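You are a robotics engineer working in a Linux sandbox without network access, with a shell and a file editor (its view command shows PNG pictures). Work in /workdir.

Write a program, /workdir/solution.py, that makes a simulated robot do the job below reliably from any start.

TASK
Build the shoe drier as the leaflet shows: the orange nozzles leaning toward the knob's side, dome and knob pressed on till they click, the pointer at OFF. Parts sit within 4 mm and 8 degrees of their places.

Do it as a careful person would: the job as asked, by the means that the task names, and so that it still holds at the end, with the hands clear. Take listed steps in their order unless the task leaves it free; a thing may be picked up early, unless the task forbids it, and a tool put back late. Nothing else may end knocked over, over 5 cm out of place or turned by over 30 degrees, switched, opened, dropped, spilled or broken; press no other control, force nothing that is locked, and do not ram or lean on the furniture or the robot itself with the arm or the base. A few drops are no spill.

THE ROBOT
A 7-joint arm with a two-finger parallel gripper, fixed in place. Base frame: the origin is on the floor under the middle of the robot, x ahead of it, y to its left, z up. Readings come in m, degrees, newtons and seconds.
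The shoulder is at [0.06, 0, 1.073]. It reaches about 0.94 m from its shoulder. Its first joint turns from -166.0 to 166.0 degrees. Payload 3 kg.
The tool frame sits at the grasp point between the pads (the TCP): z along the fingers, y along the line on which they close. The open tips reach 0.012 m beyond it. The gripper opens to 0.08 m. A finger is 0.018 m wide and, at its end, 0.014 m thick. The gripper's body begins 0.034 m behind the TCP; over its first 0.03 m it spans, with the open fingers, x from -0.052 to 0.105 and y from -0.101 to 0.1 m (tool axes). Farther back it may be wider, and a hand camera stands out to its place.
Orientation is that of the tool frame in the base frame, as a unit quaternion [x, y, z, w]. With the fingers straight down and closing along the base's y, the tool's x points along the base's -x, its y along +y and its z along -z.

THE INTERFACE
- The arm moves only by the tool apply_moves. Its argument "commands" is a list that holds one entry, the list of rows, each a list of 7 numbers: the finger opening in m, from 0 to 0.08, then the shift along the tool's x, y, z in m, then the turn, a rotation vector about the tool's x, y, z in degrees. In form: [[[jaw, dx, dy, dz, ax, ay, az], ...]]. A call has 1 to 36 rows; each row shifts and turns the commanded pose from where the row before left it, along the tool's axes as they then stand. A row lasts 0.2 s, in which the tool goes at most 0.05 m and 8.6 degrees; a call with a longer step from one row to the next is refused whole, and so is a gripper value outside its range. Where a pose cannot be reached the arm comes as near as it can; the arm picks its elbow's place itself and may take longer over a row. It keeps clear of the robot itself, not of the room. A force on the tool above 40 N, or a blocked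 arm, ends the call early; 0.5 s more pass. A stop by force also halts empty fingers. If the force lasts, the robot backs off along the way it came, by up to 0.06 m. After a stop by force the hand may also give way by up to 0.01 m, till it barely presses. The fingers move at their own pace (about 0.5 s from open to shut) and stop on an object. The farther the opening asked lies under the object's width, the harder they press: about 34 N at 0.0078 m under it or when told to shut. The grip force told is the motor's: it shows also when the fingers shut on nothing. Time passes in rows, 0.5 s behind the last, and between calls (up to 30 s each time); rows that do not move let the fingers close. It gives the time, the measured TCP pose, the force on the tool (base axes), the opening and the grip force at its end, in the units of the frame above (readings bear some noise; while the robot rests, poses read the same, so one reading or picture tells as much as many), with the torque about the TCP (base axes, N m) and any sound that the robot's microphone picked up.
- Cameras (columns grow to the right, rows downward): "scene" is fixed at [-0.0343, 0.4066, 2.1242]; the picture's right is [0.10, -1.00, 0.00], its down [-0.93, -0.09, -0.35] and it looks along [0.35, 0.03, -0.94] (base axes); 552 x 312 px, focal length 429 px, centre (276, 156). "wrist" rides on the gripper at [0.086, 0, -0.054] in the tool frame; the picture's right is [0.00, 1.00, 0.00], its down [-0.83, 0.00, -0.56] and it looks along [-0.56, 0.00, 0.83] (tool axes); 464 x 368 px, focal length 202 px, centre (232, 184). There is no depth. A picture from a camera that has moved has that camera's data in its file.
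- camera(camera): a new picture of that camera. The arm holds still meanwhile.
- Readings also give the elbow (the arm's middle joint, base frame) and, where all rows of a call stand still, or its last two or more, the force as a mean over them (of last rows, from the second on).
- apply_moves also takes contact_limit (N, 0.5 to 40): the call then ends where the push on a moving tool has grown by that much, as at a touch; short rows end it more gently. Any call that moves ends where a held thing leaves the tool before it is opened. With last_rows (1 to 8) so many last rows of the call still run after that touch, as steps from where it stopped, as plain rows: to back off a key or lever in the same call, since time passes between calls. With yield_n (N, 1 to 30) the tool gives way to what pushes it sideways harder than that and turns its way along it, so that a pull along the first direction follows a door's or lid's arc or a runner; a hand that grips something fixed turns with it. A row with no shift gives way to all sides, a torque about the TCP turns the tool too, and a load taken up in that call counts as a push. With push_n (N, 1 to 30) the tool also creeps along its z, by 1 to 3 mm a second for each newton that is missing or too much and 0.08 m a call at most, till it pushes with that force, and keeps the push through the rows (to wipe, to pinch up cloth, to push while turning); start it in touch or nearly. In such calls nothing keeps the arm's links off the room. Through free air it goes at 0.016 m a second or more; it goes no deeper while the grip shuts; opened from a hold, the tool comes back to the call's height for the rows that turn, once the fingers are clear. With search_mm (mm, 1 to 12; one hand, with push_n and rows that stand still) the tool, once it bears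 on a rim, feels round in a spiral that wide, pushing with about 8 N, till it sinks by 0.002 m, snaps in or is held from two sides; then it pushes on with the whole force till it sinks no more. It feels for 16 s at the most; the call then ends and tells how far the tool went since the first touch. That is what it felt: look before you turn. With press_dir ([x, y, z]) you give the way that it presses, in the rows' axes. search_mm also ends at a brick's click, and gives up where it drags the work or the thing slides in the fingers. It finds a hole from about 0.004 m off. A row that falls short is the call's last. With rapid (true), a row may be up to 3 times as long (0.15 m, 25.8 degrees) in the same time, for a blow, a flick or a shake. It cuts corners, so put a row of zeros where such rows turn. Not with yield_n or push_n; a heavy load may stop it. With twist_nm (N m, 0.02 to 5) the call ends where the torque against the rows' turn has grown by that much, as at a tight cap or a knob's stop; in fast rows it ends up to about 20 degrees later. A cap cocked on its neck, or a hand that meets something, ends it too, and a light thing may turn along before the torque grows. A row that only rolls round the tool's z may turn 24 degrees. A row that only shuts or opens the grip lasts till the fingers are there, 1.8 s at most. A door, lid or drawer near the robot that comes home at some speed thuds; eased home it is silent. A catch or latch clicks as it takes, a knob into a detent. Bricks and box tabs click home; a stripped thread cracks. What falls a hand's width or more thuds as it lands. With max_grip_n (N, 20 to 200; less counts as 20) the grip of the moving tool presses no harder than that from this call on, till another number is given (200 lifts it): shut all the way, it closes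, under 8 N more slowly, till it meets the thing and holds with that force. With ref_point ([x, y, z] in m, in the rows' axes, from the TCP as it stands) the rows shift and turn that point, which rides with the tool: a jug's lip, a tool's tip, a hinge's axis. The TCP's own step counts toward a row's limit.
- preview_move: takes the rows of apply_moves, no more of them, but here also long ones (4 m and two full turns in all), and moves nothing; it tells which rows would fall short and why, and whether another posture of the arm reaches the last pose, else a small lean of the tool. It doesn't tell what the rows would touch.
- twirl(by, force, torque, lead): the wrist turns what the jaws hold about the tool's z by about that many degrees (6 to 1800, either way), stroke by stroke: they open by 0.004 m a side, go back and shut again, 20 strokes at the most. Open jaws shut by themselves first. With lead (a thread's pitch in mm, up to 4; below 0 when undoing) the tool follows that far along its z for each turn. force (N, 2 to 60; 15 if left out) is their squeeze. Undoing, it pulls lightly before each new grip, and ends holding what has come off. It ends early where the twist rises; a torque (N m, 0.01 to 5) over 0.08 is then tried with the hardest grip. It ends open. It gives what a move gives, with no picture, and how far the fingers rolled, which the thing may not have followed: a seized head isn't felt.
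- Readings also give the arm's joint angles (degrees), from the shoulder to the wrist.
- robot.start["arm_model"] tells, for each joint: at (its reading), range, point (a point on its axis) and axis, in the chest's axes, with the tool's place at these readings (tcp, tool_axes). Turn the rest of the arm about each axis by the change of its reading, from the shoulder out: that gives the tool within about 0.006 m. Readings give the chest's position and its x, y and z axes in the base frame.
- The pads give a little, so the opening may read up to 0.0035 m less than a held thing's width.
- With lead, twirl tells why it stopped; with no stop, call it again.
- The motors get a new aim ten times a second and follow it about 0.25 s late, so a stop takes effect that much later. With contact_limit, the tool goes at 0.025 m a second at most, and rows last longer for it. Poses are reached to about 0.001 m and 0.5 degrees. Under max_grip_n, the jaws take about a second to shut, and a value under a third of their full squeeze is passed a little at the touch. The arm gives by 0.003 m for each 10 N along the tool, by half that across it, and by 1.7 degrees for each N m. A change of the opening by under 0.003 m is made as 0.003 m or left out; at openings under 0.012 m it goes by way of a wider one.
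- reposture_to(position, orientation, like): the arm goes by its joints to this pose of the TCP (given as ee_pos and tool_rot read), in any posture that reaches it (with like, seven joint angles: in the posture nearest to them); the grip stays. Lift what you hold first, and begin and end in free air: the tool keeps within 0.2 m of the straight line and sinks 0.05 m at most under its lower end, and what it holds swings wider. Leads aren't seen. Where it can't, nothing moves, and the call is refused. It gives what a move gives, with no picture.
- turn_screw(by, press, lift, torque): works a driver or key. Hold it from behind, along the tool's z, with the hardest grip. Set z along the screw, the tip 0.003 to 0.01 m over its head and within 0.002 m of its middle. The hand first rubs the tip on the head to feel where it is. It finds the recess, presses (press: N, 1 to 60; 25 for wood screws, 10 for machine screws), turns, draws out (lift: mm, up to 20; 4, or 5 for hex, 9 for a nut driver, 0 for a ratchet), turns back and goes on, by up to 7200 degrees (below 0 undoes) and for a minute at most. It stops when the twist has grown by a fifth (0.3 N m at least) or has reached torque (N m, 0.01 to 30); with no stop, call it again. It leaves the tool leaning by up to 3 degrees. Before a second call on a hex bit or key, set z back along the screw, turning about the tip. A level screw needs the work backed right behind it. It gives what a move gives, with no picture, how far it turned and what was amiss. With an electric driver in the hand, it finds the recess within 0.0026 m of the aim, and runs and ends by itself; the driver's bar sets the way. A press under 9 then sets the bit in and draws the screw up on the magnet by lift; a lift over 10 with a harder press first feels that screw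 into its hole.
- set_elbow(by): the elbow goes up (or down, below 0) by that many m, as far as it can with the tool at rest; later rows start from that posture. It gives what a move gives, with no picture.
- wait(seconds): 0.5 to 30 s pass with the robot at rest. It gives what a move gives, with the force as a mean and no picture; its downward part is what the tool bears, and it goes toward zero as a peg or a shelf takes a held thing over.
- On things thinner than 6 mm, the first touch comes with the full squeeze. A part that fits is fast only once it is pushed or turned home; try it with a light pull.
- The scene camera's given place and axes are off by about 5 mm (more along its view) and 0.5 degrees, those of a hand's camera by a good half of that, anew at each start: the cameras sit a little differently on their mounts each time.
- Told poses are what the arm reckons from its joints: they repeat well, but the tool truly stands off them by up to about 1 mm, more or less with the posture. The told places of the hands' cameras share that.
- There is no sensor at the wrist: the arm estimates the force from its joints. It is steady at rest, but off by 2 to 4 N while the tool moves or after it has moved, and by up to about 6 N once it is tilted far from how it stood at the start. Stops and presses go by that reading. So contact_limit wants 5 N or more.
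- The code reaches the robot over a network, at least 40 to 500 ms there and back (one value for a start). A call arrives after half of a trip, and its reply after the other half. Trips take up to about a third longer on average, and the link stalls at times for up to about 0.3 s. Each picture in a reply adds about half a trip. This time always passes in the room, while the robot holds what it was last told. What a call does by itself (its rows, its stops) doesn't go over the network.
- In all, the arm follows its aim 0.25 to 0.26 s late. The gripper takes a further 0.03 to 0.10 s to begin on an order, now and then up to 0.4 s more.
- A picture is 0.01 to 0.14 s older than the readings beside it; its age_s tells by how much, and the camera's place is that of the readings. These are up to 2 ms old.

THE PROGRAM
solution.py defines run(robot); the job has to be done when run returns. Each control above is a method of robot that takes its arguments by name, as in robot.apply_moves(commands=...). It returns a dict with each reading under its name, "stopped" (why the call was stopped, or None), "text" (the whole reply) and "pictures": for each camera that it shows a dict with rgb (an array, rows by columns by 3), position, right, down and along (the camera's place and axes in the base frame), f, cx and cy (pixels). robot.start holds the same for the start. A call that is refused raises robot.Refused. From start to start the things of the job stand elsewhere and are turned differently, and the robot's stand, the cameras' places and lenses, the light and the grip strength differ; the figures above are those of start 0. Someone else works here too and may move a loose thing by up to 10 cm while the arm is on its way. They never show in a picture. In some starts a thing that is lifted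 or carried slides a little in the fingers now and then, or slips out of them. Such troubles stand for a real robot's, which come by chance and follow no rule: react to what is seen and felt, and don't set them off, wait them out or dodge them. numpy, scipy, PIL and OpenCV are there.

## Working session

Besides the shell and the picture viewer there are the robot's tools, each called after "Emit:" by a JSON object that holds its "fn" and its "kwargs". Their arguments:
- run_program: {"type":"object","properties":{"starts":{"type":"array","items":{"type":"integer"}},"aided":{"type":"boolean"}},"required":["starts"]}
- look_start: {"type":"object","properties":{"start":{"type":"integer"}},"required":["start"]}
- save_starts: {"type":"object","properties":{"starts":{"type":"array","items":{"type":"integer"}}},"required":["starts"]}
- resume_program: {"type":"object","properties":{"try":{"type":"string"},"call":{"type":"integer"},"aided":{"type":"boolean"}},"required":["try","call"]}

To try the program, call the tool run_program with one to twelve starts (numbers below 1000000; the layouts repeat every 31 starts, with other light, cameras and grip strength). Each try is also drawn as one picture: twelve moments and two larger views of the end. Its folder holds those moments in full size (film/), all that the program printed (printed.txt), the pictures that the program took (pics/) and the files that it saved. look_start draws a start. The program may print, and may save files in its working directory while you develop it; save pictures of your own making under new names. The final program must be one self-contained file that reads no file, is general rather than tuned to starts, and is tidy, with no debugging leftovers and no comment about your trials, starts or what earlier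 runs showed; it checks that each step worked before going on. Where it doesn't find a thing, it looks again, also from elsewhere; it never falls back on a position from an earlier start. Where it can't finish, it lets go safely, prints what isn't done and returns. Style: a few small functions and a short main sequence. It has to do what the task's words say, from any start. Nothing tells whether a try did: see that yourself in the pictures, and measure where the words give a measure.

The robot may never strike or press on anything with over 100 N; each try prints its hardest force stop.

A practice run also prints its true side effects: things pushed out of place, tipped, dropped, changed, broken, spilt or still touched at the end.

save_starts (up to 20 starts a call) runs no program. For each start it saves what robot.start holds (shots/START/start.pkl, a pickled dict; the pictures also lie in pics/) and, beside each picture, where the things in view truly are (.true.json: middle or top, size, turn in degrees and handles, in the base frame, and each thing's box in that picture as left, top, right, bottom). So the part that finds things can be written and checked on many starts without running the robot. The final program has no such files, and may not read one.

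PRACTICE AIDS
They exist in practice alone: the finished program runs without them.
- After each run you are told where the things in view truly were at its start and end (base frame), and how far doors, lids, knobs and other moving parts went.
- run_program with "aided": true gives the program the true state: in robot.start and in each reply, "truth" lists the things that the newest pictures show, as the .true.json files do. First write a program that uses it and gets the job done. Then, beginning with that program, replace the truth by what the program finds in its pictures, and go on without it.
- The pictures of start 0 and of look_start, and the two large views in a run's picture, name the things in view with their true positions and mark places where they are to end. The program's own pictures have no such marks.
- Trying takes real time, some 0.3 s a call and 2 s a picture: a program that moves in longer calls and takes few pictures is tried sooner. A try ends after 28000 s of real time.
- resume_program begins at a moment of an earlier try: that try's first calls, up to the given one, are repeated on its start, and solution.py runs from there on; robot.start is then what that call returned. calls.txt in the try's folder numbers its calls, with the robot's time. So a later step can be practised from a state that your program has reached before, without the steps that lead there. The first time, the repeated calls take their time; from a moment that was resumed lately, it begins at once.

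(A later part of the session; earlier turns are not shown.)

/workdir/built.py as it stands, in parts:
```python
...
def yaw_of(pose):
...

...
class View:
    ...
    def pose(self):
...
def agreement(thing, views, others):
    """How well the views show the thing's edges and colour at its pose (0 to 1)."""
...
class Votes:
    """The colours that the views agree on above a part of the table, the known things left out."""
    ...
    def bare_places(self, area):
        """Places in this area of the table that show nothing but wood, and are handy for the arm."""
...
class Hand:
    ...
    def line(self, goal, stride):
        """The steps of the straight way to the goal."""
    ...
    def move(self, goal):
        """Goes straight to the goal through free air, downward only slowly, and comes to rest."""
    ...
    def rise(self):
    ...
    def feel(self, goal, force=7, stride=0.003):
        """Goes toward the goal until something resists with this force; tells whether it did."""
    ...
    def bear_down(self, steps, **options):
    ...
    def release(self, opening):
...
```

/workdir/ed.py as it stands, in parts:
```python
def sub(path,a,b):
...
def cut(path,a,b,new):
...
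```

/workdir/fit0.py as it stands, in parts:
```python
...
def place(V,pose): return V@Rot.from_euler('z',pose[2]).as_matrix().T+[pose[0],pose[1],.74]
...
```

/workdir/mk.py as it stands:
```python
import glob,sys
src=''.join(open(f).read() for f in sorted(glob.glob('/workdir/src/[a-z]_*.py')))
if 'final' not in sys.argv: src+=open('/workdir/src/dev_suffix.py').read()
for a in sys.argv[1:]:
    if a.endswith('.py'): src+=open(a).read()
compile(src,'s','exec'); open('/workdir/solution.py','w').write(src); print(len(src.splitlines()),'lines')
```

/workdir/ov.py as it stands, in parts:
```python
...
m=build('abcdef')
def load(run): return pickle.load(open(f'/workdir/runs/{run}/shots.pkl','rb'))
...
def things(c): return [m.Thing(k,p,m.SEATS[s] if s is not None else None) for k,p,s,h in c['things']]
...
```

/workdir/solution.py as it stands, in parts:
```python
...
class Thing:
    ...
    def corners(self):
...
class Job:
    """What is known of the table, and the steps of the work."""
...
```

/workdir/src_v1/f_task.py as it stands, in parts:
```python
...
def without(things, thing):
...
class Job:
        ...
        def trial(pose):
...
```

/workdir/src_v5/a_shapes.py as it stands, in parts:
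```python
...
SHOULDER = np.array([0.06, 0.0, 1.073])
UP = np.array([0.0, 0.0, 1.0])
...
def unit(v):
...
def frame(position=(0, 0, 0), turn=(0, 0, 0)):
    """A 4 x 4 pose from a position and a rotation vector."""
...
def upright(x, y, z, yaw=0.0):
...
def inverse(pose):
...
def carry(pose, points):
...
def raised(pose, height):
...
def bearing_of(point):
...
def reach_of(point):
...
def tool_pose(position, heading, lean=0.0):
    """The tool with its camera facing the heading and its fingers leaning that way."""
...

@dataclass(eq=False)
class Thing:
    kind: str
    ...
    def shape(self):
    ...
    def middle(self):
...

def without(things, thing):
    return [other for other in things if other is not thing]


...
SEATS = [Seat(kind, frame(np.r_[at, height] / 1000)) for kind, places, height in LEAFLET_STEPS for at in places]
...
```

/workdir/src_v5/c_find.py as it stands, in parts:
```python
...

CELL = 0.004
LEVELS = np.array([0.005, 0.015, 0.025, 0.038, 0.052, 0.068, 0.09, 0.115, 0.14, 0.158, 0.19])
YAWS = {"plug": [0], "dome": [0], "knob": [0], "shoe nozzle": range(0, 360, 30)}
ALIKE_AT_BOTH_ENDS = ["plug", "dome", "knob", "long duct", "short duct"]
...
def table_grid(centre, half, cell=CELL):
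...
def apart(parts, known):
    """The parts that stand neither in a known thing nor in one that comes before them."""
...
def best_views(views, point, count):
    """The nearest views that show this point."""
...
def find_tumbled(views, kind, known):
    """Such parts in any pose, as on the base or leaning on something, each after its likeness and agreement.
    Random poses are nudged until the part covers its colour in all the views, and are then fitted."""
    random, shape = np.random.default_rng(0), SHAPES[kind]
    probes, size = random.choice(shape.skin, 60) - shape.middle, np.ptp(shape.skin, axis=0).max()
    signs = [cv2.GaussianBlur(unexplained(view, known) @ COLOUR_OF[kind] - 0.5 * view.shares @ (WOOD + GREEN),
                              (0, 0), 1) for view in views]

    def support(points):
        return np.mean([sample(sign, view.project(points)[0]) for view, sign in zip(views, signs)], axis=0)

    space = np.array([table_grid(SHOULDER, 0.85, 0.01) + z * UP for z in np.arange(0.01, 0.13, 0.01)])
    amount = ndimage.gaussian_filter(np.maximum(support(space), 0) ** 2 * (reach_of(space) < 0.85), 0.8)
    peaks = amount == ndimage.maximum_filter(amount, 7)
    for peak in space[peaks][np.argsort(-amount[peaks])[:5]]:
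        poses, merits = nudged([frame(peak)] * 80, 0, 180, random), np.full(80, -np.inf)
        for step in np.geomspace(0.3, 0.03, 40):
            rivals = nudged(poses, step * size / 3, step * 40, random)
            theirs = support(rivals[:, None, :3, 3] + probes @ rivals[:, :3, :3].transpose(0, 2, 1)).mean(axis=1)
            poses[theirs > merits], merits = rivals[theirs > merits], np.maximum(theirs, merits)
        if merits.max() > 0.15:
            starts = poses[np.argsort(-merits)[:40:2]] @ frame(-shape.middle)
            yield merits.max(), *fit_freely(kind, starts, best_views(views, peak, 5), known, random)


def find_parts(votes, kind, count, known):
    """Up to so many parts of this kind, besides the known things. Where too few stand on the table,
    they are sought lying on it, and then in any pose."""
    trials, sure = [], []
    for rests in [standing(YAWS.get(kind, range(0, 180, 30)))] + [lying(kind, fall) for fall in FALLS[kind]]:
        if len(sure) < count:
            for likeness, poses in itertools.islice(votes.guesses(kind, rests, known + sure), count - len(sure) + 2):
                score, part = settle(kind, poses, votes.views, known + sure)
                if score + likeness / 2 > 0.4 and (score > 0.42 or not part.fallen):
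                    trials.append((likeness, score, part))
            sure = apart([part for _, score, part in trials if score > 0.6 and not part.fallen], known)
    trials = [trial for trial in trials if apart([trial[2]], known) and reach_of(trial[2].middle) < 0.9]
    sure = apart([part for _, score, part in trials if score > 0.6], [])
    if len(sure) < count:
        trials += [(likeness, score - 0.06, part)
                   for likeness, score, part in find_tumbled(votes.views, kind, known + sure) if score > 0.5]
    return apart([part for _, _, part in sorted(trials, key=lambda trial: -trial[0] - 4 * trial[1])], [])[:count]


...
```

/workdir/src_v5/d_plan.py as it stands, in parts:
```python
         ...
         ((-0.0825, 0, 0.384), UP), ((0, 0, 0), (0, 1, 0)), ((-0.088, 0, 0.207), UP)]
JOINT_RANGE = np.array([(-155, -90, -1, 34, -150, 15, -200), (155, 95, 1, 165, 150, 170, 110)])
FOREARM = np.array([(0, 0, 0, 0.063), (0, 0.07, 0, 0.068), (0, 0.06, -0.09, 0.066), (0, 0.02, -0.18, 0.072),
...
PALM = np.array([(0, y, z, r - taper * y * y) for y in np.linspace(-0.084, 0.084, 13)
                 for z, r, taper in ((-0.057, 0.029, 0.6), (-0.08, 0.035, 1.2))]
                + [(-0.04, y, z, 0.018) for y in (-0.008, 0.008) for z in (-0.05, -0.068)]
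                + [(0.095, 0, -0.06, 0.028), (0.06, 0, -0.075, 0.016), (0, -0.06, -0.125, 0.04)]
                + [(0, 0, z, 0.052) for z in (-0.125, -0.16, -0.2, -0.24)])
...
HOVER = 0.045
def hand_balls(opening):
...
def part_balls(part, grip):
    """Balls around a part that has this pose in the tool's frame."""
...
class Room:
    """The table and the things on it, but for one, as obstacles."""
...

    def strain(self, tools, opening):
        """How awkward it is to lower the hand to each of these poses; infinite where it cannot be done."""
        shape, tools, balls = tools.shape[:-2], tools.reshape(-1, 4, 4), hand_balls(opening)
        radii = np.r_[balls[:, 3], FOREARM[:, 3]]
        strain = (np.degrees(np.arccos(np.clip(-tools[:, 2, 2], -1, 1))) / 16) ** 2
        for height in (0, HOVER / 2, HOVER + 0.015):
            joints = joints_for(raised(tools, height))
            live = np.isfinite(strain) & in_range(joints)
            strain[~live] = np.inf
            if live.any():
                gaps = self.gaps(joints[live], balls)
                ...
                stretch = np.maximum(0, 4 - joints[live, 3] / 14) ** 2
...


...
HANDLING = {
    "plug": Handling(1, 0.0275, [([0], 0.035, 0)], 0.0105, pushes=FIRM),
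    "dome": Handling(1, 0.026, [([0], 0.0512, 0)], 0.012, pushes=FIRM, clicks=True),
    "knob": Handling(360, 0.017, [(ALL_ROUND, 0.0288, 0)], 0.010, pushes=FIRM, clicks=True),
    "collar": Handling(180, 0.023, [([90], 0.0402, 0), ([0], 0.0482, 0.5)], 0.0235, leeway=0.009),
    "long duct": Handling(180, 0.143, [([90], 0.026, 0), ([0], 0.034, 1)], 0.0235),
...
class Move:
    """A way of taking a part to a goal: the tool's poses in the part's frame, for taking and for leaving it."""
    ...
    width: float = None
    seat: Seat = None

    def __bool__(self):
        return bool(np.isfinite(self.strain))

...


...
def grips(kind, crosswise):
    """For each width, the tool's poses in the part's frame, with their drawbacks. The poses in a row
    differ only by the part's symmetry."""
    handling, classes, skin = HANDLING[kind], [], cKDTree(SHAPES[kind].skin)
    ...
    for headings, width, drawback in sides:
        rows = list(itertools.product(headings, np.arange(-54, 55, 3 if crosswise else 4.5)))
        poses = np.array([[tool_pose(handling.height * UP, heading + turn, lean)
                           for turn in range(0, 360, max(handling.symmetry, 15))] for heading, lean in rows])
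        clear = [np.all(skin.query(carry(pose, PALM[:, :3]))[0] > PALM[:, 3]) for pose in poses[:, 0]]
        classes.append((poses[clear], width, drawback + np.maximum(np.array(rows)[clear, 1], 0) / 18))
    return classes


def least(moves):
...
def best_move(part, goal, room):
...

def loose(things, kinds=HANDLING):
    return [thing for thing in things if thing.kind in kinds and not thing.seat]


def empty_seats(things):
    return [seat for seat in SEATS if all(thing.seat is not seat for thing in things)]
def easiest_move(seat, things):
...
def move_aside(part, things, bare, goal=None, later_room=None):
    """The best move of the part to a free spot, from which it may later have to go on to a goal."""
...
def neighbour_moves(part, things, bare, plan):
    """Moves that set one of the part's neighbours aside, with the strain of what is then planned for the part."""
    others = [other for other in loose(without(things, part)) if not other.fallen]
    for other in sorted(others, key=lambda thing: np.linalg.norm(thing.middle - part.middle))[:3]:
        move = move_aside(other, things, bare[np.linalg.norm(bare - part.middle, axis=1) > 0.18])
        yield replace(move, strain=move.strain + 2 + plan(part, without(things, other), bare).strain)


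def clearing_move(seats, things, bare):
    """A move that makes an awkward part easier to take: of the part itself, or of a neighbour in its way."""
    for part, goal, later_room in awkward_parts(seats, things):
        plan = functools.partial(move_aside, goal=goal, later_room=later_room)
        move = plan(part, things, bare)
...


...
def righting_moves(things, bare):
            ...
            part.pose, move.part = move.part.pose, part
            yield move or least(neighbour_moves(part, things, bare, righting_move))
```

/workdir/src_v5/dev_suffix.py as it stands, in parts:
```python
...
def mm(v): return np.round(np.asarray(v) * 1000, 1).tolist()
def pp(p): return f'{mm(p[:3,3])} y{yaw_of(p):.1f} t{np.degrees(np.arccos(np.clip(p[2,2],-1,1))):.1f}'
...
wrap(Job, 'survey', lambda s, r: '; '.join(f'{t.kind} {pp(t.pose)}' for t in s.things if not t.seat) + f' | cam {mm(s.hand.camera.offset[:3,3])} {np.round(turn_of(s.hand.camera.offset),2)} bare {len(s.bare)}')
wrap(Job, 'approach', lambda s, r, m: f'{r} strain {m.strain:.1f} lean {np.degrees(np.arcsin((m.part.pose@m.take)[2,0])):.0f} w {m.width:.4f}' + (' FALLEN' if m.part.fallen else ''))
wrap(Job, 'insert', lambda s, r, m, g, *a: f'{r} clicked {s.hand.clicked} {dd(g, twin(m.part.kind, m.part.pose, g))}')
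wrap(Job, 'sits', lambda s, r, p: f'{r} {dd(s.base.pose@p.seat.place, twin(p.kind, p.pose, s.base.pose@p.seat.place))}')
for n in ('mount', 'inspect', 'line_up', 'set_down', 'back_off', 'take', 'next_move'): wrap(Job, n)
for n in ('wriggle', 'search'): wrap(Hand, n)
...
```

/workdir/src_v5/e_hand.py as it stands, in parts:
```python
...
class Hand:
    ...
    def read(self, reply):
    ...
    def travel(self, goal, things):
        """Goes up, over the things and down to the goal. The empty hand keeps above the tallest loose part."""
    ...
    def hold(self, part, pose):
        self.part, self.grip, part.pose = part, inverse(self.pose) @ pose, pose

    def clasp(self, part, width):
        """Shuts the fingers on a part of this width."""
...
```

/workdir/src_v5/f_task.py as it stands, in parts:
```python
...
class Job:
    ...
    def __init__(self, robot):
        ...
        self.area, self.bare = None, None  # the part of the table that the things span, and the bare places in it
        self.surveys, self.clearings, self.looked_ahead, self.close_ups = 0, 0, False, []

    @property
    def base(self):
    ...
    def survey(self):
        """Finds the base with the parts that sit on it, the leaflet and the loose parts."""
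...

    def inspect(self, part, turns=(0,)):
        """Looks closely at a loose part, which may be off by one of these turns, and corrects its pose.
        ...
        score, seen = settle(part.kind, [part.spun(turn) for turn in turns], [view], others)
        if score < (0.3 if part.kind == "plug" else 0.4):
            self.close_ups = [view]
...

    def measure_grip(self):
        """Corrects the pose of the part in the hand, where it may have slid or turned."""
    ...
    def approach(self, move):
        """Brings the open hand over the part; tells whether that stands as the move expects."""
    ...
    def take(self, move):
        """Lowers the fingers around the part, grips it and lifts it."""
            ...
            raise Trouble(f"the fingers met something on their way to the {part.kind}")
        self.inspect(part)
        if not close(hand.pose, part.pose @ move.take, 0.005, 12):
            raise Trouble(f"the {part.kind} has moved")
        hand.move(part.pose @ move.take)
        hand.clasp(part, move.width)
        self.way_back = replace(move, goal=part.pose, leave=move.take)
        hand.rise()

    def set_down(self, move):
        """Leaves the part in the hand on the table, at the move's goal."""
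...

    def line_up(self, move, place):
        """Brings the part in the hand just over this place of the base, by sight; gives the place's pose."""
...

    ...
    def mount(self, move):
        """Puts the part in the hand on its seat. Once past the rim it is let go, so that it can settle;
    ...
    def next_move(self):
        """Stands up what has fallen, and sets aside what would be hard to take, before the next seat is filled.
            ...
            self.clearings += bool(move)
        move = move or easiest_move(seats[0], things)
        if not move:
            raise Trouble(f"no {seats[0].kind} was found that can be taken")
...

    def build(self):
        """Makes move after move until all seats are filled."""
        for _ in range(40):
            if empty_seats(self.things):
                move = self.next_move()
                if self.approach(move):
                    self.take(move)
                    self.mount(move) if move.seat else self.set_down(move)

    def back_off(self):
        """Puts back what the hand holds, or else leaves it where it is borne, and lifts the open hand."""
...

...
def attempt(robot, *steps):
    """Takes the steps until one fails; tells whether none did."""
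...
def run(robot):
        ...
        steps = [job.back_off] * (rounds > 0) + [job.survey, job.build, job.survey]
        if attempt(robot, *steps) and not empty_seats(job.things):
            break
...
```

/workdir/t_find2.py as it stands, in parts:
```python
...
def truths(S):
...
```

```bash
cd /workdir && cat ed.py && cat > e1.py <<'E'
from ed import *
# ---- finder
sub('c_find.py','CELL = 0.004\n','CELL = 0.004\nFARTHEST = 0.98  # parts are sought up to this reach\n')
sub('c_find.py','table_grid(SHOULDER, 0.85, 0.01)','table_grid(SHOULDER, FARTHEST, 0.01)')
sub('c_find.py','(reach_of(space) < 0.85)','(reach_of(space) < FARTHEST)')
sub('c_find.py','reach_of(trial[2].middle) < 0.9]','reach_of(trial[2].middle) < FARTHEST]')
sub('c_find.py','''        trials += [(likeness, score - 0.06, part)
                   for likeness, score, part in find_tumbled(votes.views, kind, known + sure) if score > 0.5]
''','''        trials += [(likeness / 2, score - 0.06, part)
                   for likeness, score, part in find_tumbled(votes.views, kind, known + sure)
                   if score > 0.5 and apart([part], loose(known))]
''')
sub('d_plan.py','''def loose(things, kinds=HANDLING):
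    return [thing for thing in things if thing.kind in kinds and not thing.seat]


''','')
sub('a_shapes.py','''@dataclass(eq=False)
class Seat:''','''def loose(things, kinds=None):
    """The parts of these kinds, or of any kind, that are not on a seat."""
    return [thing for thing in things if thing.kind in (kinds or [seat.kind for seat in SEATS]) and not thing.seat]


@dataclass(eq=False)
class Seat:''')
# ---- reach
sub('d_plan.py','(-155, -90, -1, 34, -150, 15, -200)','(-155, -90, -1, 32, -150, 7, -200)')
sub('d_plan.py','''        rows = list(itertools.product(headings, np.arange(-54, 55, 3 if crosswise else 4.5)))
        poses = np.array([[tool_pose(handling.height * UP, heading + turn, lean)
                           for turn in range(0, 360, max(handling.symmetry, 15))] for heading, lean in rows])
        clear = [np.all(skin.query(carry(pose, PALM[:, :3]))[0] > PALM[:, 3]) for pose in poses[:, 0]]
        classes.append((poses[clear], width, drawback + np.maximum(np.array(rows)[clear, 1], 0) / 18))
''','''        rows = np.array([(heading, lean, short) for heading in headings for short in (0, 0.009)[:1 + crosswise]
                         for lean in np.arange(-54, -30 if short else 55, 3 if crosswise else 4.5)])
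        poses = np.array([[upright(0, 0, handling.height, heading + turn) @ tool_pose((short, 0, 0), 0, lean)
                           for turn in range(0, 360, max(handling.symmetry, 15))] for heading, lean, short in rows])
        clear = [np.all(skin.query(carry(pose, PALM[:, :3]))[0] > PALM[:, 3]) for pose in poses[:, 0]]
        classes.append((poses[clear], width, drawback + np.maximum(rows[clear], 0) @ (0, 1 / 18, 700)))
''')
sub('d_plan.py','''    differ only by the part's symmetry."""''','''    differ only by the part's symmetry. Crosswise grips may also stop short of the part's axis, to gain reach."""''')
sub('d_plan.py','''    seat: Seat = None

    def __bool__''','''    seat: Seat = None
    dragged: bool = False

    def __bool__''')
open('src/d_plan.py','a').write('''

# ---------------------------------------------------------------- drawing out what cannot be taken

def way_out(part, room, bare):
    """The shift along the table that brings the part nearest to open ground without meeting anything."""
    def drawback(shift):
        space = room.tree.query(skin + np.linspace(0, shift, 10)[:, None], distance_upper_bound=0.1)[0].min(axis=1)
        if space.min() < min(space[0] - 0.001, 0.005):
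            return np.inf
        return np.linalg.norm(bare - part.middle - shift, axis=1).min() - min(space[-1], 0.08) / 2

    skin = carry(part.pose, part.shape.skin[::3])
    return min([np.zeros(3)] + [upright(0, 0, 0, way)[:3, 0] * length for way in range(0, 360, 15)
                                for length in (0.03, 0.06, 0.09)], key=drawback)


def dragging_move(part, things, bare):
    """A move in which the shut fingertips bear on the part, best just behind its middle, and draw it along."""
    room, skin = Room(things, part), carry(part.pose, part.shape.skin)
    shift = way_out(part, room, bare)
    points = skin[skin[:, 2] > part.middle[2]]
    ahead, aside = (points - part.middle) @ unit(shift), (points - part.middle) @ np.cross(UP, unit(shift))
    tools = np.array([tool_pose((0, 0, 0), bearing_of(part.middle) + turn, lean) @ frame((0.009, 0, -0.012))
                      for turn in (0, 45, 90, 135, 165, 180, 195, 225, 270, 315) for lean in (-45, -36, -27, -15)])
    tools = np.array([frame(point) @ tools for point in points])
    strains = (Room(things + [part]).strain(raised(tools, 0.005), 0) + room.strain(frame(shift) @ tools, 0)
               + (abs(ahead + 0.008) + abs(aside))[:, None] / 0.003)
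    grip = inverse(part.pose) @ tools[np.unravel_index(strains.argmin(), strains.shape)]
    return Move(strains.min() if shift.any() else np.inf, part, frame(shift) @ part.pose, grip, grip, 0.035, None, True)


def dragging_moves(kind, things, bare):
    """A move for each loose part of this kind, or for a neighbour in its way."""
    for part in loose(things, [kind]):
        yield dragging_move(part, things, bare) or least(neighbour_moves(part, things, bare, dragging_move))
''')
# ---- task
sub('f_task.py','''        move = move or easiest_move(seats[0], things)
''','''        move = move or easiest_move(seats[0], things) or least(dragging_moves(seats[0].kind, things, self.bare))
''')
sub('f_task.py','''                if self.approach(move):
                    self.take(move)
                    self.mount(move) if move.seat else self.set_down(move)
''','''                if self.approach(move):
                    for step in [self.drag] if move.dragged else [self.take, self.mount if move.seat else self.set_down]:
                        step(move)
''')
sub('f_task.py','''    def line_up(self, move, place):''','''    def drag(self, move):
        """Draws the part along the table under the shut fingertips, and looks where it has got to."""
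        hand, tool = self.hand, move.part.pose @ move.take
        hand.release(0)
        hand.move(raised(tool, 0.015))
        hand.feel(raised(tool, -0.005))
        hand.bear_down(hand.line(frame(move.goal[:3, 3] - move.part.pose[:3, 3]) @ hand.pose, 0.003))
        hand.rise()
        self.survey()

    def line_up(self, move, place):''')
sub('f_task.py','''    def inspect(self, part, turns=(0,)):''','''    def inspect(self, part, turns=(0,), least_score=0.4):''')
sub('f_task.py','''score < (0.3 if part.kind == "plug" else 0.4)''','''score < least_score - 0.1 * (part.kind == "plug")''')
sub('f_task.py','''        self.inspect(part)
        if not close''','''        self.inspect(part, least_score=0.28)
        if not close''')
sub('dev_suffix.py',"'take', 'next_move')","'take', 'next_move', 'drag')")
sub('dev_suffix.py',"(' FALLEN' if m.part.fallen else '')","(' FALLEN' if m.part.fallen else '') + (f' DRAG {mm(m.goal[:3,3]-m.part.pose[:3,3])}' if m.dragged else '')")
E
python e1.py && python mk.py
cat > t_find3.py <<'E'
"""t_find3.py RUNPREFIX... : every distinct survey of these runs through the finder"""
from t_find2 import *
def jobs(prefixes):
    for p in prefixes:
        for f in sorted(glob.glob(f'runs/{p}*/shots.pkl')):
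            S=pickle.load(open(f,'rb')); i=0; last=None; same=0
            while i+9<=len(S):
                if all(c['name'].startswith('survey') for c in S[i:i+9]):
                    tr=truths(S[i:i+9]); seats=tuple(s for _,_,s,_ in S[i]['things'] if s is not None)
                    key=(seats,sorted((t['name'],round(t['centre'][0],2),round(t['centre'][1],2)) for t in tr if t['foot_top_z'][0]<.75))
                    same=same+1 if key==last else 0; last=key
                    if same<2 and len(seats)<13 and tr: yield f.split('/')[1],i
                    i+=9
                else: i+=1
def check(arg):
    run,i=arg; S=load(run)[i:i+9]; seats=[m.SEATS[s] for _,_,s,_ in S[0]['things'] if s is not None]; t0=time.time()
    try: job,V,tr=survey(S,seats,fresh=i==0)
    except Exception as e: return f'{run}:{i} EXC {e!r}'
    out=[]; left=m.loose(job.things)
    if sum(bool(t.seat) for t in job.things)<len(seats): out.append('REFUTED '+str([s.kind for s in seats if all(t.seat is not s for t in job.things)]))
    for t in tr:
        k=NAMES[t['name']]
        if k in('leaflet','base') or any(x.seat and x.kind==k and np.linalg.norm(x.middle-t['centre'])<.02 for x in job.things): continue
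        b=min([x for x in left if x.kind==k],key=lambda x:np.linalg.norm(x.middle-t['centre']),default=None)
        d=np.linalg.norm(b.middle-t['centre']) if b else 9
        if d<.03:
            left.remove(b); e=abs(b.tilt-t['tilt'])
            if k in m.REVERSIBLE: e=min(e,abs(180-b.tilt-t['tilt']))
            if d>.006 or e>6: out.append(f'BAD {k} d{d*1000:.0f} tilt {b.tilt:.0f}/{t["tilt"]}')
        else: out.append(f'MISSED {k} r{m.reach_of(np.array(t["centre"])):.2f} z{t["centre"][2]} tilt {t["tilt"]}')
    for x in left: out.append(f'FALSE {x.kind} r{m.reach_of(x.middle):.2f} tilt {x.tilt:.0f} a{m.agreement(x,m.best_views(V,x.middle,5),job.things):.2f}')
    return f'{run}:{i} t{time.time()-t0:.0f} '+'; '.join(out)
if __name__=='__main__':
    import multiprocessing as mp
    J=[(a.split(':')[0],int(a.split(':')[1])) for a in sys.argv[1:] if ':' in a]+list(jobs([a for a in sys.argv[1:] if ':' not in a])); print(len(J),flush=True)
    with mp.Pool(2) as p:
        for l in p.imap(check,J): print(l,flush=True)
E
export OMP_NUM_THREADS=1 OPENBLAS_NUM_THREADS=1; python t_find3.py 031_start116:10 031_start120:0 031_start122:0 025_start94:57 030_start112:101
```

```text
def sub(path,a,b):
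    path='/workdir/src/'+path; s=open(path).read(); assert s.count(a)==1,(path,s.count(a),a); open(path,'w').write(s.replace(a,b))
def cut(path,a,b,new):
    "replaces from a up to (not including) b; b=None: to the end"
    path='/workdir/src/'+path; s=open(path).read(); assert s.count(a)==1,(path,s.count(a),a); i=s.index(a); j=len(s) if b is None else s.index(b,i+1)
    open(path,'w').write(s[:i]+new+s[j:])
1712 lines
5
031_start116:10 t36 
031_start120:0 t61 
031_start122:0 t68 
025_start94:57 t23 
030_start112:101 t26 
```

```bash
cd /workdir && cat > mkres.py <<'E'
"""mkres.py RUN CALL [more x files] : builds solution.py so that it resumes with what the earlier try knew at that call"""
import sys,pickle,os,numpy as np
S=pickle.load(open(f'runs/{sys.argv[1]}/shots.pkl','rb')); c=next(c for c in S if c['call']>int(sys.argv[2]))
T=[(k,np.round(p,6).tolist(),s) for k,p,s,h in c['things']]; first=next(c for c in S if c['things'])['things']
open('x_res.py','w').write(f'''
_init2 = Job.__init__
def _resumed(self, robot):
    _init2(self, robot)
    self.things = [Thing(k, np.array(p), None if s is None else SEATS[s]) for k, p, s in {T}]
    self.area = Delaunay(np.vstack([Thing(k, np.array(p)).corners[:, :2] for k, p in {[(k,np.round(p,5).tolist()) for k,p,s,h in first]}]))
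    self.hand.camera.offset = np.array({c['offset'].tolist()})
    self.home = tool_pose(np.array([0.387, 0.1375, 1.1]), 0)
Job.__init__ = _resumed
''')
os.system('python mk.py x_res.py '+' '.join(sys.argv[3:]))
E
python mkres.py 031_start116 35
```

```text
1721 lines
```

Emit:
{"fn": "resume_program", "kwargs": {"try": "031_start116", "call": 35, "aided": true}}

```text
start 116: the program ran to its end; ended at 12162 s after 4939 calls; force stops 0; side effects: none; picture: runs/033_start116/film.png
truly, at the start (base frame, m): drier base middle [0.631, 0.491, 0.779], turned 133.0 degrees; cedar plug middle [0.402, 0.749, 0.755], turned -87.0 degrees; drip collar middle [0.23, 0.526, 0.751], turned -27.0 degrees; long air duct middle [0.353, 0.797, 0.82], turned -30.0 degrees; shoe nozzle middle [0.594, 0.326, 0.771], turned -150.0 degrees; short air duct middle [0.776, 0.318, 0.79], turned -61.0 degrees; glove nozzle middle [0.565, 0.141, 0.775], turned 119.0 degrees; drip collar middle [0.254, 0.706, 0.751], turned 153.0 degrees; long air duct middle [0.478, 0.326, 0.82], turned -59.0 degrees; shoe nozzle middle [0.701, 0.249, 0.771], turned -124.0 degrees; short air duct middle [0.771, 0.206, 0.79], turned -29.0 degrees; glove nozzle middle [0.666, 0.17, 0.775], turned 74.0 degrees; vent dome middle [0.334, 0.376, 0.758], turned -25.0 degrees; timer knob middle [0.512, 0.364, 0.75], turned -40.0 degrees
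truly, at the end (base frame, m): 
Trouble: the long duct slipped out of the fingers
Trouble: the long duct slipped out of the fingers
Trouble: the long duct slipped out of the fingers
Trouble: the long duct slipped out of the fingers
Trouble: the long duct slipped out of the fingers
Trouble: the long duct slipped out of the fingers
Trouble: the long duct slipped out of the fingers
Trouble: the long duct slipped out of the fingers
Trouble: the long duct slipped out of the fingers
Trouble: the long duct slipped out of the fingers
Not mounted: plug, dome, knob, collar, collar, long duct, long duct, shoe nozzle, shoe nozzle, short duct, short duct, glove nozzle, glove nozzle
```

```bash
cd /workdir; grep -n "^> [a-z_]* [a-z]\|= approach\|TRUTH\|!!" runs/033_start116/log.txt | cut -c1-150 | head -50; grep -c "> drag" runs/033_start116/log.txt; tail -1 runs/033_start116/log.txt
```

```text
45:> approach long duct
50:  TRUTH foam insoles box [0.454, 1.048, 0.795] -37.0 tilt 0 d9.000 
52:  = approach True strain 27.1 lean 18 w 0.0260
53:> take long duct
62:> set_down long duct
76:> approach long duct
83:  = approach True strain 25.4 lean 0 w 0.0260
84:> take long duct
93:> set_down long duct
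106:> approach long duct
113:  = approach True strain 25.4 lean 0 w 0.0260
114:> take long duct
123:> set_down long duct
136:> approach long duct
143:  = approach True strain 25.4 lean 0 w 0.0260
144:> take long duct
153:> set_down long duct
166:> approach long duct
173:  = approach True strain 25.4 lean 0 w 0.0260
174:> take long duct
183:> set_down long duct
196:> approach long duct
203:  = approach True strain 25.4 lean 0 w 0.0260
204:> take long duct
213:> set_down long duct
226:> approach long duct
233:  = approach True strain 25.4 lean 0 w 0.0260
234:> take long duct
243:> set_down long duct
256:> approach long duct
263:  = approach True strain 25.4 lean 0 w 0.0260
264:> take long duct
273:> set_down long duct
286:> approach long duct
293:  = approach True strain 25.4 lean 0 w 0.0260
294:> take long duct
303:> set_down long duct
316:> approach long duct
323:  = approach True strain 25.4 lean 0 w 0.0260
324:> take long duct
333:> set_down long duct
346:> approach long duct
353:  = approach True strain 25.4 lean 0 w 0.0260
354:> take long duct
363:> set_down long duct
376:> approach long duct
383:  = approach True strain 25.4 lean 0 w 0.0260
384:> take long duct
393:> set_down long duct
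406:> approach long duct
0
end 12161.4 real 12177 cpu 5082 None
```

```bash
cd /workdir && export OMP_NUM_THREADS=1 OPENBLAS_NUM_THREADS=1 && cat > e1.py <<'E'
from ed import *
cut('d_plan.py','    others = [other for other in loose(without(things, part))','def clearing_move','''    others = [other for other in loose(without(things, part)) if not other.fallen]
    far_off = (np.linalg.norm(bare - part.middle, axis=1) > 0.18) & (abs(bearing_of(bare) - bearing_of(part.middle)) > 20)
    for other in sorted(others, key=lambda thing: np.linalg.norm(thing.middle - part.middle))[:3]:
        move = move_aside(other, things, bare[far_off])
        if move:
            later = without(things, other) + [Thing(other.kind, move.goal)]
            yield replace(move, strain=move.strain + 2 + plan(part, later, bare).strain)


''')
cut('f_task.py','        for _ in range(40):','    def back_off','''        while empty_seats(self.things) and self.moves_left:
            move = self.next_move()
            self.moves_left -= 1
            if not self.approach(move):
                continue
            if move.dragged:
                self.drag(move)
            else:
                self.take(move)
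                self.mount(move) if move.seat else self.set_down(move)

''')
sub('f_task.py','''        self.surveys, self.clearings, self.looked_ahead, self.close_ups = 0, 0, False, []
''','''        self.surveys, self.clearings, self.moves_left = 0, 0, 50
        self.looked_ahead, self.close_ups = False, []
''')
sub('f_task.py','''if attempt(robot, *steps) and not empty_seats(job.things):''','''if attempt(robot, *steps) and not (empty_seats(job.things) and job.moves_left):''')
E
python e1.py
cat > t_drag.py <<'E'
"""t_drag.py RUN:first ... : plays the plan from a saved survey"""
from t_find2 import *
import os
def state(arg):
    run,i=arg.split(':'); i=int(i); f=f'v/state_{run}_{i}.pkl'
    if not os.path.exists(f):
        A=load(run); S=A[i:i+9]; seats=[m.SEATS[s] for _,_,s,_ in S[0]['things'] if s is not None]
        job,V,tr=survey(S,seats,fresh=i==0)
        area=m.Delaunay(np.vstack([t.corners[:,:2] for t in things(next(c for c in A if c['things']))]))
        bare=m.Votes(V,job.base.middle,.7,[t for t in job.things if t.seat or t.kind in('base','leaflet')]).bare_places(area)
        pickle.dump(([(t.kind,t.pose,m.SEATS.index(t.seat) if t.seat else None) for t in job.things],bare),open(f,'wb'))
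    T,bare=pickle.load(open(f,'rb')); return [m.Thing(k,p,None if s is None else m.SEATS[s]) for k,p,s in T],bare
def play(T,bare,line,n=7):
    job=m.Job.__new__(m.Job); job.things=T; job.bare=bare; job.clearings=0; job.looked_ahead=False
    for _ in range(n):
        if not m.empty_seats(T): break
        t0=time.time()
        try: mv=job.next_move()
        except m.Trouble as e: return line+'\n  TROUBLE '+str(e)
        p=mv.part; tool=p.pose@mv.take; r0=m.reach_of(p.middle); off=(m.carry(tool,np.array([-.009,0,.012]))-p.middle)*1000
        line+=f'\n  {"DRAG" if mv.dragged else "seat" if mv.seat else "aside"} {p.kind} {"F" if p.fallen else ""} s{mv.strain:.0f} lean {np.degrees(np.arcsin(tool[2,0])):.0f} r{r0:.3f}'
        p.pose,p.seat=mv.goal,mv.seat; line+=f'->{m.reach_of(p.middle):.3f} t{time.time()-t0:.0f}'+(f' off {np.round(off)}' if mv.dragged else '')
        if p.tilt<60 and not p.seat: p.pose=m.upright(*p.pose[:2,3],m.TABLE,m.yaw_of(p.pose))
    return line
def one(arg): return play(*state(arg),arg)
if __name__=='__main__':
    import multiprocessing as mp
    with mp.Pool(2) as p:
        for l in p.imap(one,sys.argv[1:]): print(l,flush=True)
E
python t_drag.py 031_start116:10 031_start122:0 025_start94:57 030_start112:101
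```

```text
031_start116:10
  aside long duct  s27 lean 18 r0.849->0.578 t20
  DRAG plug  s24 lean 36 r0.906->0.817 t15 off [ -6. -17.  14.]
  seat plug  s1 lean 9 r0.817->0.807 t1
  seat dome  s0 lean 9 r0.464->0.807 t2
  aside long duct  s4 lean 0 r0.530->0.465 t12
  seat knob  s1 lean 9 r0.580->0.804 t1
  seat collar  s1 lean -0 r0.732->0.723 t1
031_start122:0
  seat plug  s1 lean -5 r0.806->0.569 t1
  seat dome  s0 lean -0 r0.459->0.569 t2
  seat knob  s1 lean -0 r0.484->0.571 t0
  seat collar  s1 lean -0 r0.608->0.656 t1
  seat collar  s1 lean 0 r0.695->0.658 t0
  aside long duct  s17 lean 48 r0.920->0.640 t11
  seat long duct  s0 lean -0 r0.640->0.656 t2
025_start94:57
  seat long duct  s1 lean 14 r0.822->0.639 t50
  seat long duct  s2 lean 18 r0.827->0.701 t66
  seat shoe nozzle  s0 lean -0 r0.696->0.649 t81
  seat shoe nozzle  s0 lean 0 r0.566->0.710 t81
  seat short duct  s1 lean -0 r0.798->0.697 t84
  DRAG short duct F s46 lean 45 r0.923->0.839 t67 off [-42.  26.   9.]
  aside short duct F s38 lean -0 r0.839->0.527 t36
030_start112:101
  TROUBLE no shoe nozzle was found that can be taken
```

```bash
cd /workdir && cat > x_stop.py <<'E'

_build = Job.build
def _short_build(self):
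    self.moves_left = min(self.moves_left, MOVES); _build(self)
Job.build = _short_build
MOVES = 3
E
python mkres.py 031_start116 35 x_stop.py
```

```text
1735 lines
```

Emit:
{"fn": "resume_program", "kwargs": {"try": "031_start116", "call": 35, "aided": true}}

```text
start 116: the program ran to its end; ended at 456 s after 141 calls; force stops 0; side effects: none; picture: runs/034_start116/film.png
truly, at the start (base frame, m): drier base middle [0.631, 0.491, 0.779], turned 133.0 degrees; cedar plug middle [0.402, 0.749, 0.755], turned -87.0 degrees; drip collar middle [0.23, 0.526, 0.751], turned -27.0 degrees; long air duct middle [0.353, 0.797, 0.82], turned -30.0 degrees; shoe nozzle middle [0.594, 0.326, 0.771], turned -150.0 degrees; short air duct middle [0.776, 0.318, 0.79], turned -61.0 degrees; glove nozzle middle [0.565, 0.141, 0.775], turned 119.0 degrees; drip collar middle [0.254, 0.706, 0.751], turned 153.0 degrees; long air duct middle [0.478, 0.326, 0.82], turned -59.0 degrees; shoe nozzle middle [0.701, 0.249, 0.771], turned -124.0 degrees; short air duct middle [0.771, 0.206, 0.79], turned -29.0 degrees; glove nozzle middle [0.666, 0.17, 0.775], turned 74.0 degrees; vent dome middle [0.334, 0.376, 0.758], turned -25.0 degrees; timer knob middle [0.512, 0.364, 0.75], turned -40.0 degrees
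truly, at the end (base frame, m): drier base middle [0.631, 0.491, 0.779], turned 133.0 degrees; cedar plug middle [0.436, 0.827, 0.755], turned -84.0 degrees; drip collar middle [0.23, 0.526, 0.751], turned -27.0 degrees; long air duct middle [0.587, 0.239, 0.82], turned -155.0 degrees; shoe nozzle middle [0.594, 0.326, 0.771], turned -150.0 degrees; short air duct middle [0.776, 0.318, 0.79], turned -61.0 degrees; glove nozzle middle [0.565, 0.141, 0.775], turned 119.0 degrees; drip collar middle [0.476, 0.208, 0.751], turned -64.0 degrees; long air duct middle [0.478, 0.326, 0.82], turned -59.0 degrees; shoe nozzle middle [0.701, 0.249, 0.771], turned -124.0 degrees; short air duct middle [0.771, 0.206, 0.79], turned -29.0 degrees; glove nozzle middle [0.666, 0.17, 0.775], turned 74.0 degrees; vent dome middle [0.334, 0.376, 0.758], turned -25.0 degrees; timer knob middle [0.512, 0.364, 0.75], turned -40.0 degrees
Not mounted: plug, dome, knob, collar, collar, long duct, long duct, shoe nozzle, shoe nozzle, short duct, short duct, glove nozzle, glove nozzle
```

```bash
cd /workdir && f=$(ls -d runs/*_start116 | tail -1); grep -n "^> [a-z_]* [a-z]\|= approach\|TRUTH\|!!" $f/log.txt | cut -c1-150 | head -30; grep -A14 "> drag" $f/log.txt | cut -c1-220
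```

```text
45:> approach long duct
50:  TRUTH foam insoles box [0.454, 1.048, 0.795] -37.0 tilt 0 d9.000 
52:  = approach True strain 27.6 lean 18 w 0.0260
53:> take long duct
62:> set_down long duct
77:> approach plug
85:  = approach True strain 23.9 lean 36 w 0.0350 DRAG [-23.2, -87.2, -0.0]
86:> drag plug
136:> approach collar
142:  = approach True strain 32.1 lean -0 w 0.0402
143:> take collar
152:> set_down collar
> drag plug
   #54 app t227.0 [429.0, 808.1, 829.8] F[0.1, -1.3, 1.6] w0.0      
   #55 app t228.7 [428.7, 809.1, 799.1] F[0.1, -2.0, 1.8] w0.0      
   #56 app t231.0 [428.5, 808.6, 784.6] F[-1.2, -0.1, 1.7] w0.0 {'contact_limit': 7}  CL   
   #57 app t238.1 [405.2, 724.9, 754.9] F[3.4, 5.9, 10.2] w0.0 {'push_n': 9}     
   #58 app t240.2 [405.1, 722.6, 794.5] F[1.8, -0.1, 2.7] w0.0      
 > survey 
   #59 app t243.8 [404.8, 722.6, 1160.8] F[-1.2, -1.1, 1.6] w0.0      
   #60 rep t246.7 [583.7, 432.6, 1154.4] F[-0.8, -1.2, 2.7] w0.0    [43.9, 14.1, -3.3, 91.3, -6.1, 62.3, -78.9]  
   #61 rep t249.6 [567.6, 151.2, 1160.2] F[-2.9, 0.2, 2.3] w0.0    [28.3, 0.8, -11.8, 102.6, 0.2, 86.7, -0.2]  
   #62 app t250.8 [568.1, 152.8, 1160.3] F[-2.0, -0.2, 3.8] w0.0      
   #63 shot 14
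   #64 rep t253.2 [388.4, 416.0, 1160.6] F[-0.5, -1.4, 3.2] w0.0    [44.5, 0.9, 7.3, 102.4, -0.1, 86.9, 0.2]  
   #65 app t254.5 [389.8, 415.3, 1159.5] F[-0.2, 1.1, 1.4] w0.0      
   #66 shot 15
```

```bash
cd /workdir && cat > x_now.py <<'E'

_next = Job.next_move
def _drag_first(self):
    for part in loose(self.things):
        if reach_of(part.middle) > 0.89:
            move = dragging_move(part, self.things, self.bare) or least(neighbour_moves(part, self.things, self.bare, dragging_move))
            if move: return move
    return _next(self)
Job.next_move = _drag_first
E
python mkres.py 025_start94 234 x_stop.py x_now.py
```

```text
1744 lines
```

Emit:
{"fn": "resume_program", "kwargs": {"try": "025_start94", "call": 234, "aided": true}}

```text
start 94: the program ran to its end; ended at 798 s after 127 calls; force stops 0; side effects: none; picture: runs/035_start94/film.png
truly, at the start (base frame, m): drier base middle [0.547, 0.499, 0.779], turned 106.0 degrees; cedar plug middle [0.393, 0.362, 0.755], turned -75.0 degrees; drip collar middle [0.24, 0.541, 0.751], turned 145.0 degrees; long air duct middle [0.447, 0.731, 0.82], turned 96.0 degrees; shoe nozzle middle [0.696, 0.284, 0.771], turned -44.0 degrees; short air duct middle [0.788, 0.33, 0.79], turned -65.0 degrees; glove nozzle middle [0.51, 0.259, 0.775], turned 180.0 degrees; drip collar middle [0.268, 0.721, 0.751], turned 47.0 degrees; long air duct middle [0.378, 0.758, 0.82], turned 116.0 degrees; shoe nozzle middle [0.595, 0.187, 0.771], turned -138.0 degrees; short air duct middle [0.87, 0.374, 0.79], turned -51.0 degrees; glove nozzle middle [0.614, 0.245, 0.775], turned 121.0 degrees; vent dome middle [0.294, 0.416, 0.758], turned -53.0 degrees; timer knob middle [0.448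, 0.31, 0.75], turned -84.0 degrees
truly, at the end (base frame, m): drier base middle [0.547, 0.499, 0.779], turned 106.0 degrees; drip collar middle [0.498, 0.548, 0.806], turned 105.0 degrees; long air duct middle [0.498, 0.547, 0.875], turned 105.0 degrees; shoe nozzle middle [0.542, 0.435, 0.964], turned 106.0 degrees; short air duct middle [0.788, 0.33, 0.79], turned -65.0 degrees; glove nozzle middle [0.51, 0.259, 0.775], turned 180.0 degrees; drip collar middle [0.531, 0.432, 0.806], turned 107.0 degrees; long air duct middle [0.531, 0.432, 0.875], turned 106.0 degrees; shoe nozzle middle [0.595, 0.187, 0.771], turned -138.0 degrees; short air duct middle [0.923, 0.329, 0.752], turned 50.0 degrees; glove nozzle middle [0.614, 0.245, 0.775], turned 121.0 degrees; vent dome middle [0.609, 0.47, 0.814], turned 24.0 degrees; timer knob middle [0.585, 0.557, 0.807], turned 106.0 degrees
Not mounted: shoe nozzle, short duct, short duct, glove nozzle, glove nozzle
```

```bash
cd /workdir && f=$(ls -d runs/*_start94 | tail -1); grep -n "^> [a-z_]* [a-z]\|= approach\|TRUTH\|!!" $f/log.txt | cut -c1-150 | head -30; grep -A6 "> drag" $f/log.txt | cut -c1-220
```

```text
7:  TRUTH short air duct [0.923, 0.329, 0.752] 50.0 tilt 90 d0.140 
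38:> approach long duct
43:  TRUTH foam insoles box [0.454, 1.048, 0.795] -37.0 tilt 0 d9.000 
45:  = approach True strain 1.0 lean 13 w 0.0260
46:> take long duct
55:> mount long duct
81:> approach long duct
89:  = approach True strain 2.0 lean 18 w 0.0260
90:> take long duct
99:> mount long duct
125:> approach shoe nozzle
132:  = approach True strain 0.0 lean -0 w 0.0344
133:> take shoe nozzle
142:> mount shoe nozzle
```

```bash
cd /workdir && export OMP_NUM_THREADS=1 OPENBLAS_NUM_THREADS=1 && cat > e1.py <<'E'
from ed import *
cut('d_plan.py','# ---------------------------------------------------------------- drawing out',None,'''# ---------------------------------------------------------------- raking in what cannot be taken

def way_out(part, room, bare):
    """The shift along the table that brings the part nearest to open ground without meeting anything."""
    def drawback(shift):
        space = room.tree.query(skin + np.linspace(0, shift, 10)[:, None], distance_upper_bound=0.1)[0].min(axis=1)
        if space.min() < min(space[0] - 0.001, 0.005):
            return np.inf
        return max(np.linalg.norm(bare - part.middle - shift, axis=1).min(), 0.08) - min(space[-1], 0.06) / 2

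    skin = carry(part.pose, part.shape.skin[::3])
    return min([np.zeros(3)] + [upright(0, 0, 0, way)[:3, 0] * length for length in (0.03, 0.06, 0.09, 0.12)
                                for way in range(0, 360, 15)], key=drawback)


def raking_move(part, things, bare):
    """A move that takes a duct, sweeps the part into the open with its foot, and puts it back."""
    others = without(things, part)
    shift, moves = way_out(part, Room(others), bare), []
    gaps = np.arange(0.015, 0.11, 0.004)
    for duct in [thing for thing in others if "duct" in thing.kind and not thing.fallen and shift.any()]:
        move = best_move(duct, duct.pose, Room(things, duct))
        if move:
            slants = [Thing(duct.kind, tool_pose(UP, bearing_of(part.middle) + turn, lean) @ inverse(move.take))
                      for turn in range(0, 360, 20) for lean in (-51, -45, -39, -30, -15, 0)]
            foot = np.r_[part.middle[:2], part.bottom + 0.01] - np.outer(gaps, unit(shift))
            starts = np.array([[slant.footed(place) for place in foot] for slant in slants])
            held = part_balls(duct, inverse(move.take))
            strains = gaps / 0.002 + sum(room.strain(frame(shift * done) @ starts @ move.take, move.width, held)
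                                         for done, room in ((0, Room(things, duct)), (0.5, Room(others, duct)),
                                                            (1, Room(others, duct))))
            start = starts[np.unravel_index(strains.argmin(), strains.shape)]
            moves.append(replace(move, strain=move.strain + strains.min(), seat=duct.seat,
                                 stroke=(start, frame(shift) @ start)))
    return least(moves)


def raking_moves(parts, things, bare):
    """A move for each of the parts, or for a neighbour in the way."""
    for part in parts:
        yield raking_move(part, things, bare) or least(neighbour_moves(part, things, bare, raking_move))
''')
sub('a_shapes.py','''

def without(things, thing):''','''
    def footed(self, place):
        """Its pose after a shift that brings its lowest end to the place."""
        lowest = self.corners[self.corners[:, 2] < self.bottom + 0.003]
        return frame(place - np.r_[lowest[:, :2].mean(axis=0), self.bottom]) @ self.pose


def without(things, thing):''')
sub('d_plan.py','''    dragged: bool = False
''','''    stroke: tuple = None  # the poses between which it serves as a rake on the way
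''')
sub('d_plan.py','''    def strain(self, tools, opening):
        """How awkward it is to lower the hand to each of these poses; infinite where it cannot be done."""
        shape, tools, balls = tools.shape[:-2], tools.reshape(-1, 4, 4), hand_balls(opening)
''','''    def strain(self, tools, opening, *held):
        """How awkward it is to lower the hand to each of these poses; infinite where it cannot be done."""
        shape, tools, balls = tools.shape[:-2], tools.reshape(-1, 4, 4), np.vstack([hand_balls(opening), *held])
''')
sub('d_plan.py','''            yield move or least(neighbour_moves(part, things, bare, righting_move))
''','''            yield (move or least(neighbour_moves(part, things, bare, righting_move))
                   or least(raking_moves([part], things, bare)))
''')
sub('e_hand.py','''        self.part, self.grip, part.pose = part, inverse(self.pose) @ pose, pose
''','''        self.part, self.grip, part.pose, part.seat = part, inverse(self.pose) @ pose, pose, None
''')
sub('f_task.py','''            hand.clasp(part, move.width)
            part.seat = None
''','''            hand.clasp(part, move.width)
''')
cut('f_task.py','    def drag(self, move):','    def line_up','''    def rake(self, move):
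        """Lowers the duct in the hand behind a part, and sweeps that along the table."""
        hand, (start, end) = self.hand, move.stroke
        hand.travel(raised(start, HOVER) @ inverse(hand.grip), self.things)
        self.measure_grip()
        for pose in (start, end):
            hand.feel(pose @ inverse(hand.grip), 9, 0.005)
        hand.rise()

''')
sub('f_task.py','''or least(dragging_moves(seats[0].kind, things, self.bare))
''','''
        move = move or least(raking_moves(loose(things, [seats[0].kind]), things, self.bare))
''')
cut('f_task.py','        while empty_seats(self.things) and self.moves_left:','    def back_off','''        while empty_seats(self.things) and self.moves_left > 0:
            move = self.next_move()
            self.moves_left -= 5 if move.stroke else 1
            if self.approach(move):
                self.take(move)
                if move.stroke:
                    self.rake(move)
                self.mount(move) if move.seat else self.set_down(move)
                if move.stroke:
                    self.survey()

''')
sub('f_task.py','and job.moves_left):','and job.moves_left > 0):')
sub('dev_suffix.py',"'next_move', 'drag')","'next_move', 'rake')")
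sub('dev_suffix.py',"(f' DRAG {mm(m.goal[:3,3]-m.part.pose[:3,3])}' if m.dragged else '')","(f' RAKE {pp(m.stroke[0])} {pp(m.stroke[1])}' if m.stroke else '')")
E
python e1.py; sed -i 's/ $//' src/f_task.py
python - <<'E'
s=open('/workdir/t_drag.py').read()
a=s.index("        p=mv.part; tool"); b=s.index("    return line\ndef one")
s=s[:a]+'''        p=mv.part; tool=p.pose@mv.take; r0=m.reach_of(p.middle)
        line+=f'\\n  {"RAKE with" if mv.stroke else "seat" if mv.seat else "aside"} {p.kind} {"F" if p.fallen else ""} s{mv.strain:.0f} lean {np.degrees(np.arcsin(tool[2,0])):.0f} r{r0:.3f}'
        p.pose,p.seat=mv.goal,mv.seat; line+=f'->{m.reach_of(p.middle):.3f} t{time.time()-t0:.0f}'
        if p.tilt<60 and not p.seat: p.pose=m.upright(*p.pose[:2,3],m.TABLE,m.yaw_of(p.pose))
        if mv.stroke:
            a,b=mv.stroke; q=min(m.loose(T),key=lambda t:np.linalg.norm(t.middle-a[:3,3])); r=m.reach_of(q.middle); sh=b[:3,3]-a[:3,3]
            q.pose=m.frame(sh-m.unit(sh)*.01)@q.pose; line+=f' slant {m.Thing("",a).tilt:.0f} foot r{m.reach_of(a[:3,3]):.3f} {q.kind} r{r:.3f}->{m.reach_of(q.middle):.3f}'
'''+s[b:]
open('/workdir/t_drag.py','w').write(s.replace('n=7','n=4'))
E
python t_drag.py 031_start116:10 025_start94:57 030_start112:101
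```

```text
031_start116:10
  RAKE with long duct  s43 lean 0 r0.530->0.530 t15 slant 30 foot r0.961 plug r0.906->0.798
  seat plug  s1 lean 9 r0.798->0.807 t1
  seat dome  s0 lean 9 r0.464->0.807 t1
  aside long duct  s4 lean -0 r0.530->0.465 t8
025_start94:57
  RAKE with long duct  s74 lean 14 r0.822->0.822 t41 slant 37 foot r0.992 short duct r0.923->0.836
  aside short duct F s23 lean 30 r0.836->0.456 t17
  seat long duct  s1 lean 13 r0.822->0.639 t2
  seat long duct  s2 lean 18 r0.827->0.701 t0
030_start112:101
  TROUBLE no shoe nozzle was found that can be taken
```

```bash
cd /workdir && export OMP_NUM_THREADS=1 OPENBLAS_NUM_THREADS=1 && cat > t_x.py <<'E'
from t_drag import *
from built import *
T,bare=state('030_start112:101')
for t in T: print(t.kind,np.round(t.middle,3),round(reach_of(t.middle),3),round(bearing_of(t.middle)),round(t.tilt),bool(t.seat))
part=[t for t in T if t.fallen][0]; others=without(T,part)
print(reach_of(part.corners).min(),reach_of(part.corners).max())
sh=way_out(part,Room(others),bare); print(sh)
for d in others:
    if 'duct' in d.kind:
        mv=best_move(d,d.pose,Room(T,d)); print(d.kind,mv.strain, mv and np.degrees(np.arcsin((d.pose@mv.take)[2,0])))
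E
python t_x.py; python ov.py 030_start112 -101,-102,-104,-105 1.4 2
```

```text
base [0.518 0.493 0.783] 0.673 47 0 False
plug [0.586 0.498 0.811] 0.725 43 0 True
shoe nozzle [0.545 0.435 0.964] 0.651 42 0 True
long duct [0.451 0.51  0.875] 0.643 53 0 True
long duct [0.537 0.426 0.875] 0.64 42 0 True
collar [0.537 0.426 0.806] 0.64 42 0 True
collar [0.451 0.51  0.806] 0.643 53 0 True
dome [0.586 0.498 0.814] 0.725 43 0 True
knob [0.522 0.561 0.807] 0.727 51 0 True
leaflet [0.741 0.703 0.874] 0.979 46 0 False
shoe nozzle [0.88  0.447 0.757] 0.934 29 89 False
glove nozzle [0.503 0.25  0.775] 0.508 29 0 False
glove nozzle [0.557 0.19  0.775] 0.532 21 0 False
short duct [0.816 0.28  0.79 ] 0.806 20 0 False
short duct [0.72  0.279 0.79 ] 0.716 23 0 False
0.8940560950454358 0.9745593230438461
[-0.10392305 -0.06        0.        ]
long duct 1.0 -7.016709298534876e-15
long duct inf Move(strain=inf, part=Thing(kind='long duct', pose=array([[-0.71433843, -0.6998004 ,  0.        ,  0.53697069],
       [ 0.6998004 , -0.71433843,  0.        ,  0.42633122],
       [ 0.        ,  0.        ,  1.        ,  0.795     ],
       [ 0.        ,  0.        ,  0.        ,  1.        ]]), seat=Seat(kind='long duct', place=array([[ 1.   ,  0.   ,  0.   , -0.06 ],
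       [ 0.   ,  1.   ,  0.   ,  0.034],
       [ 0.   ,  0.   ,  1.   ,  0.055],
       [ 0.   ,  0.   ,  0.   ,  1.   ]]))), goal=array([[-0.71433843, -0.6998004 ,  0.        ,  0.53697069],
       [ 0.6998004 , -0.71433843,  0.        ,  0.42633122],
       [ 0.        ,  0.        ,  1.        ,  0.795     ],
       [ 0.        ,  0.        ,  0.        ,  1.        ]]), take=None, leave=None, width=None, seat=None, stroke=None)
short duct 2.4112368289766843 8.998999891725425
short duct 9.772625615757625e-08 0.0013757729509947531
```

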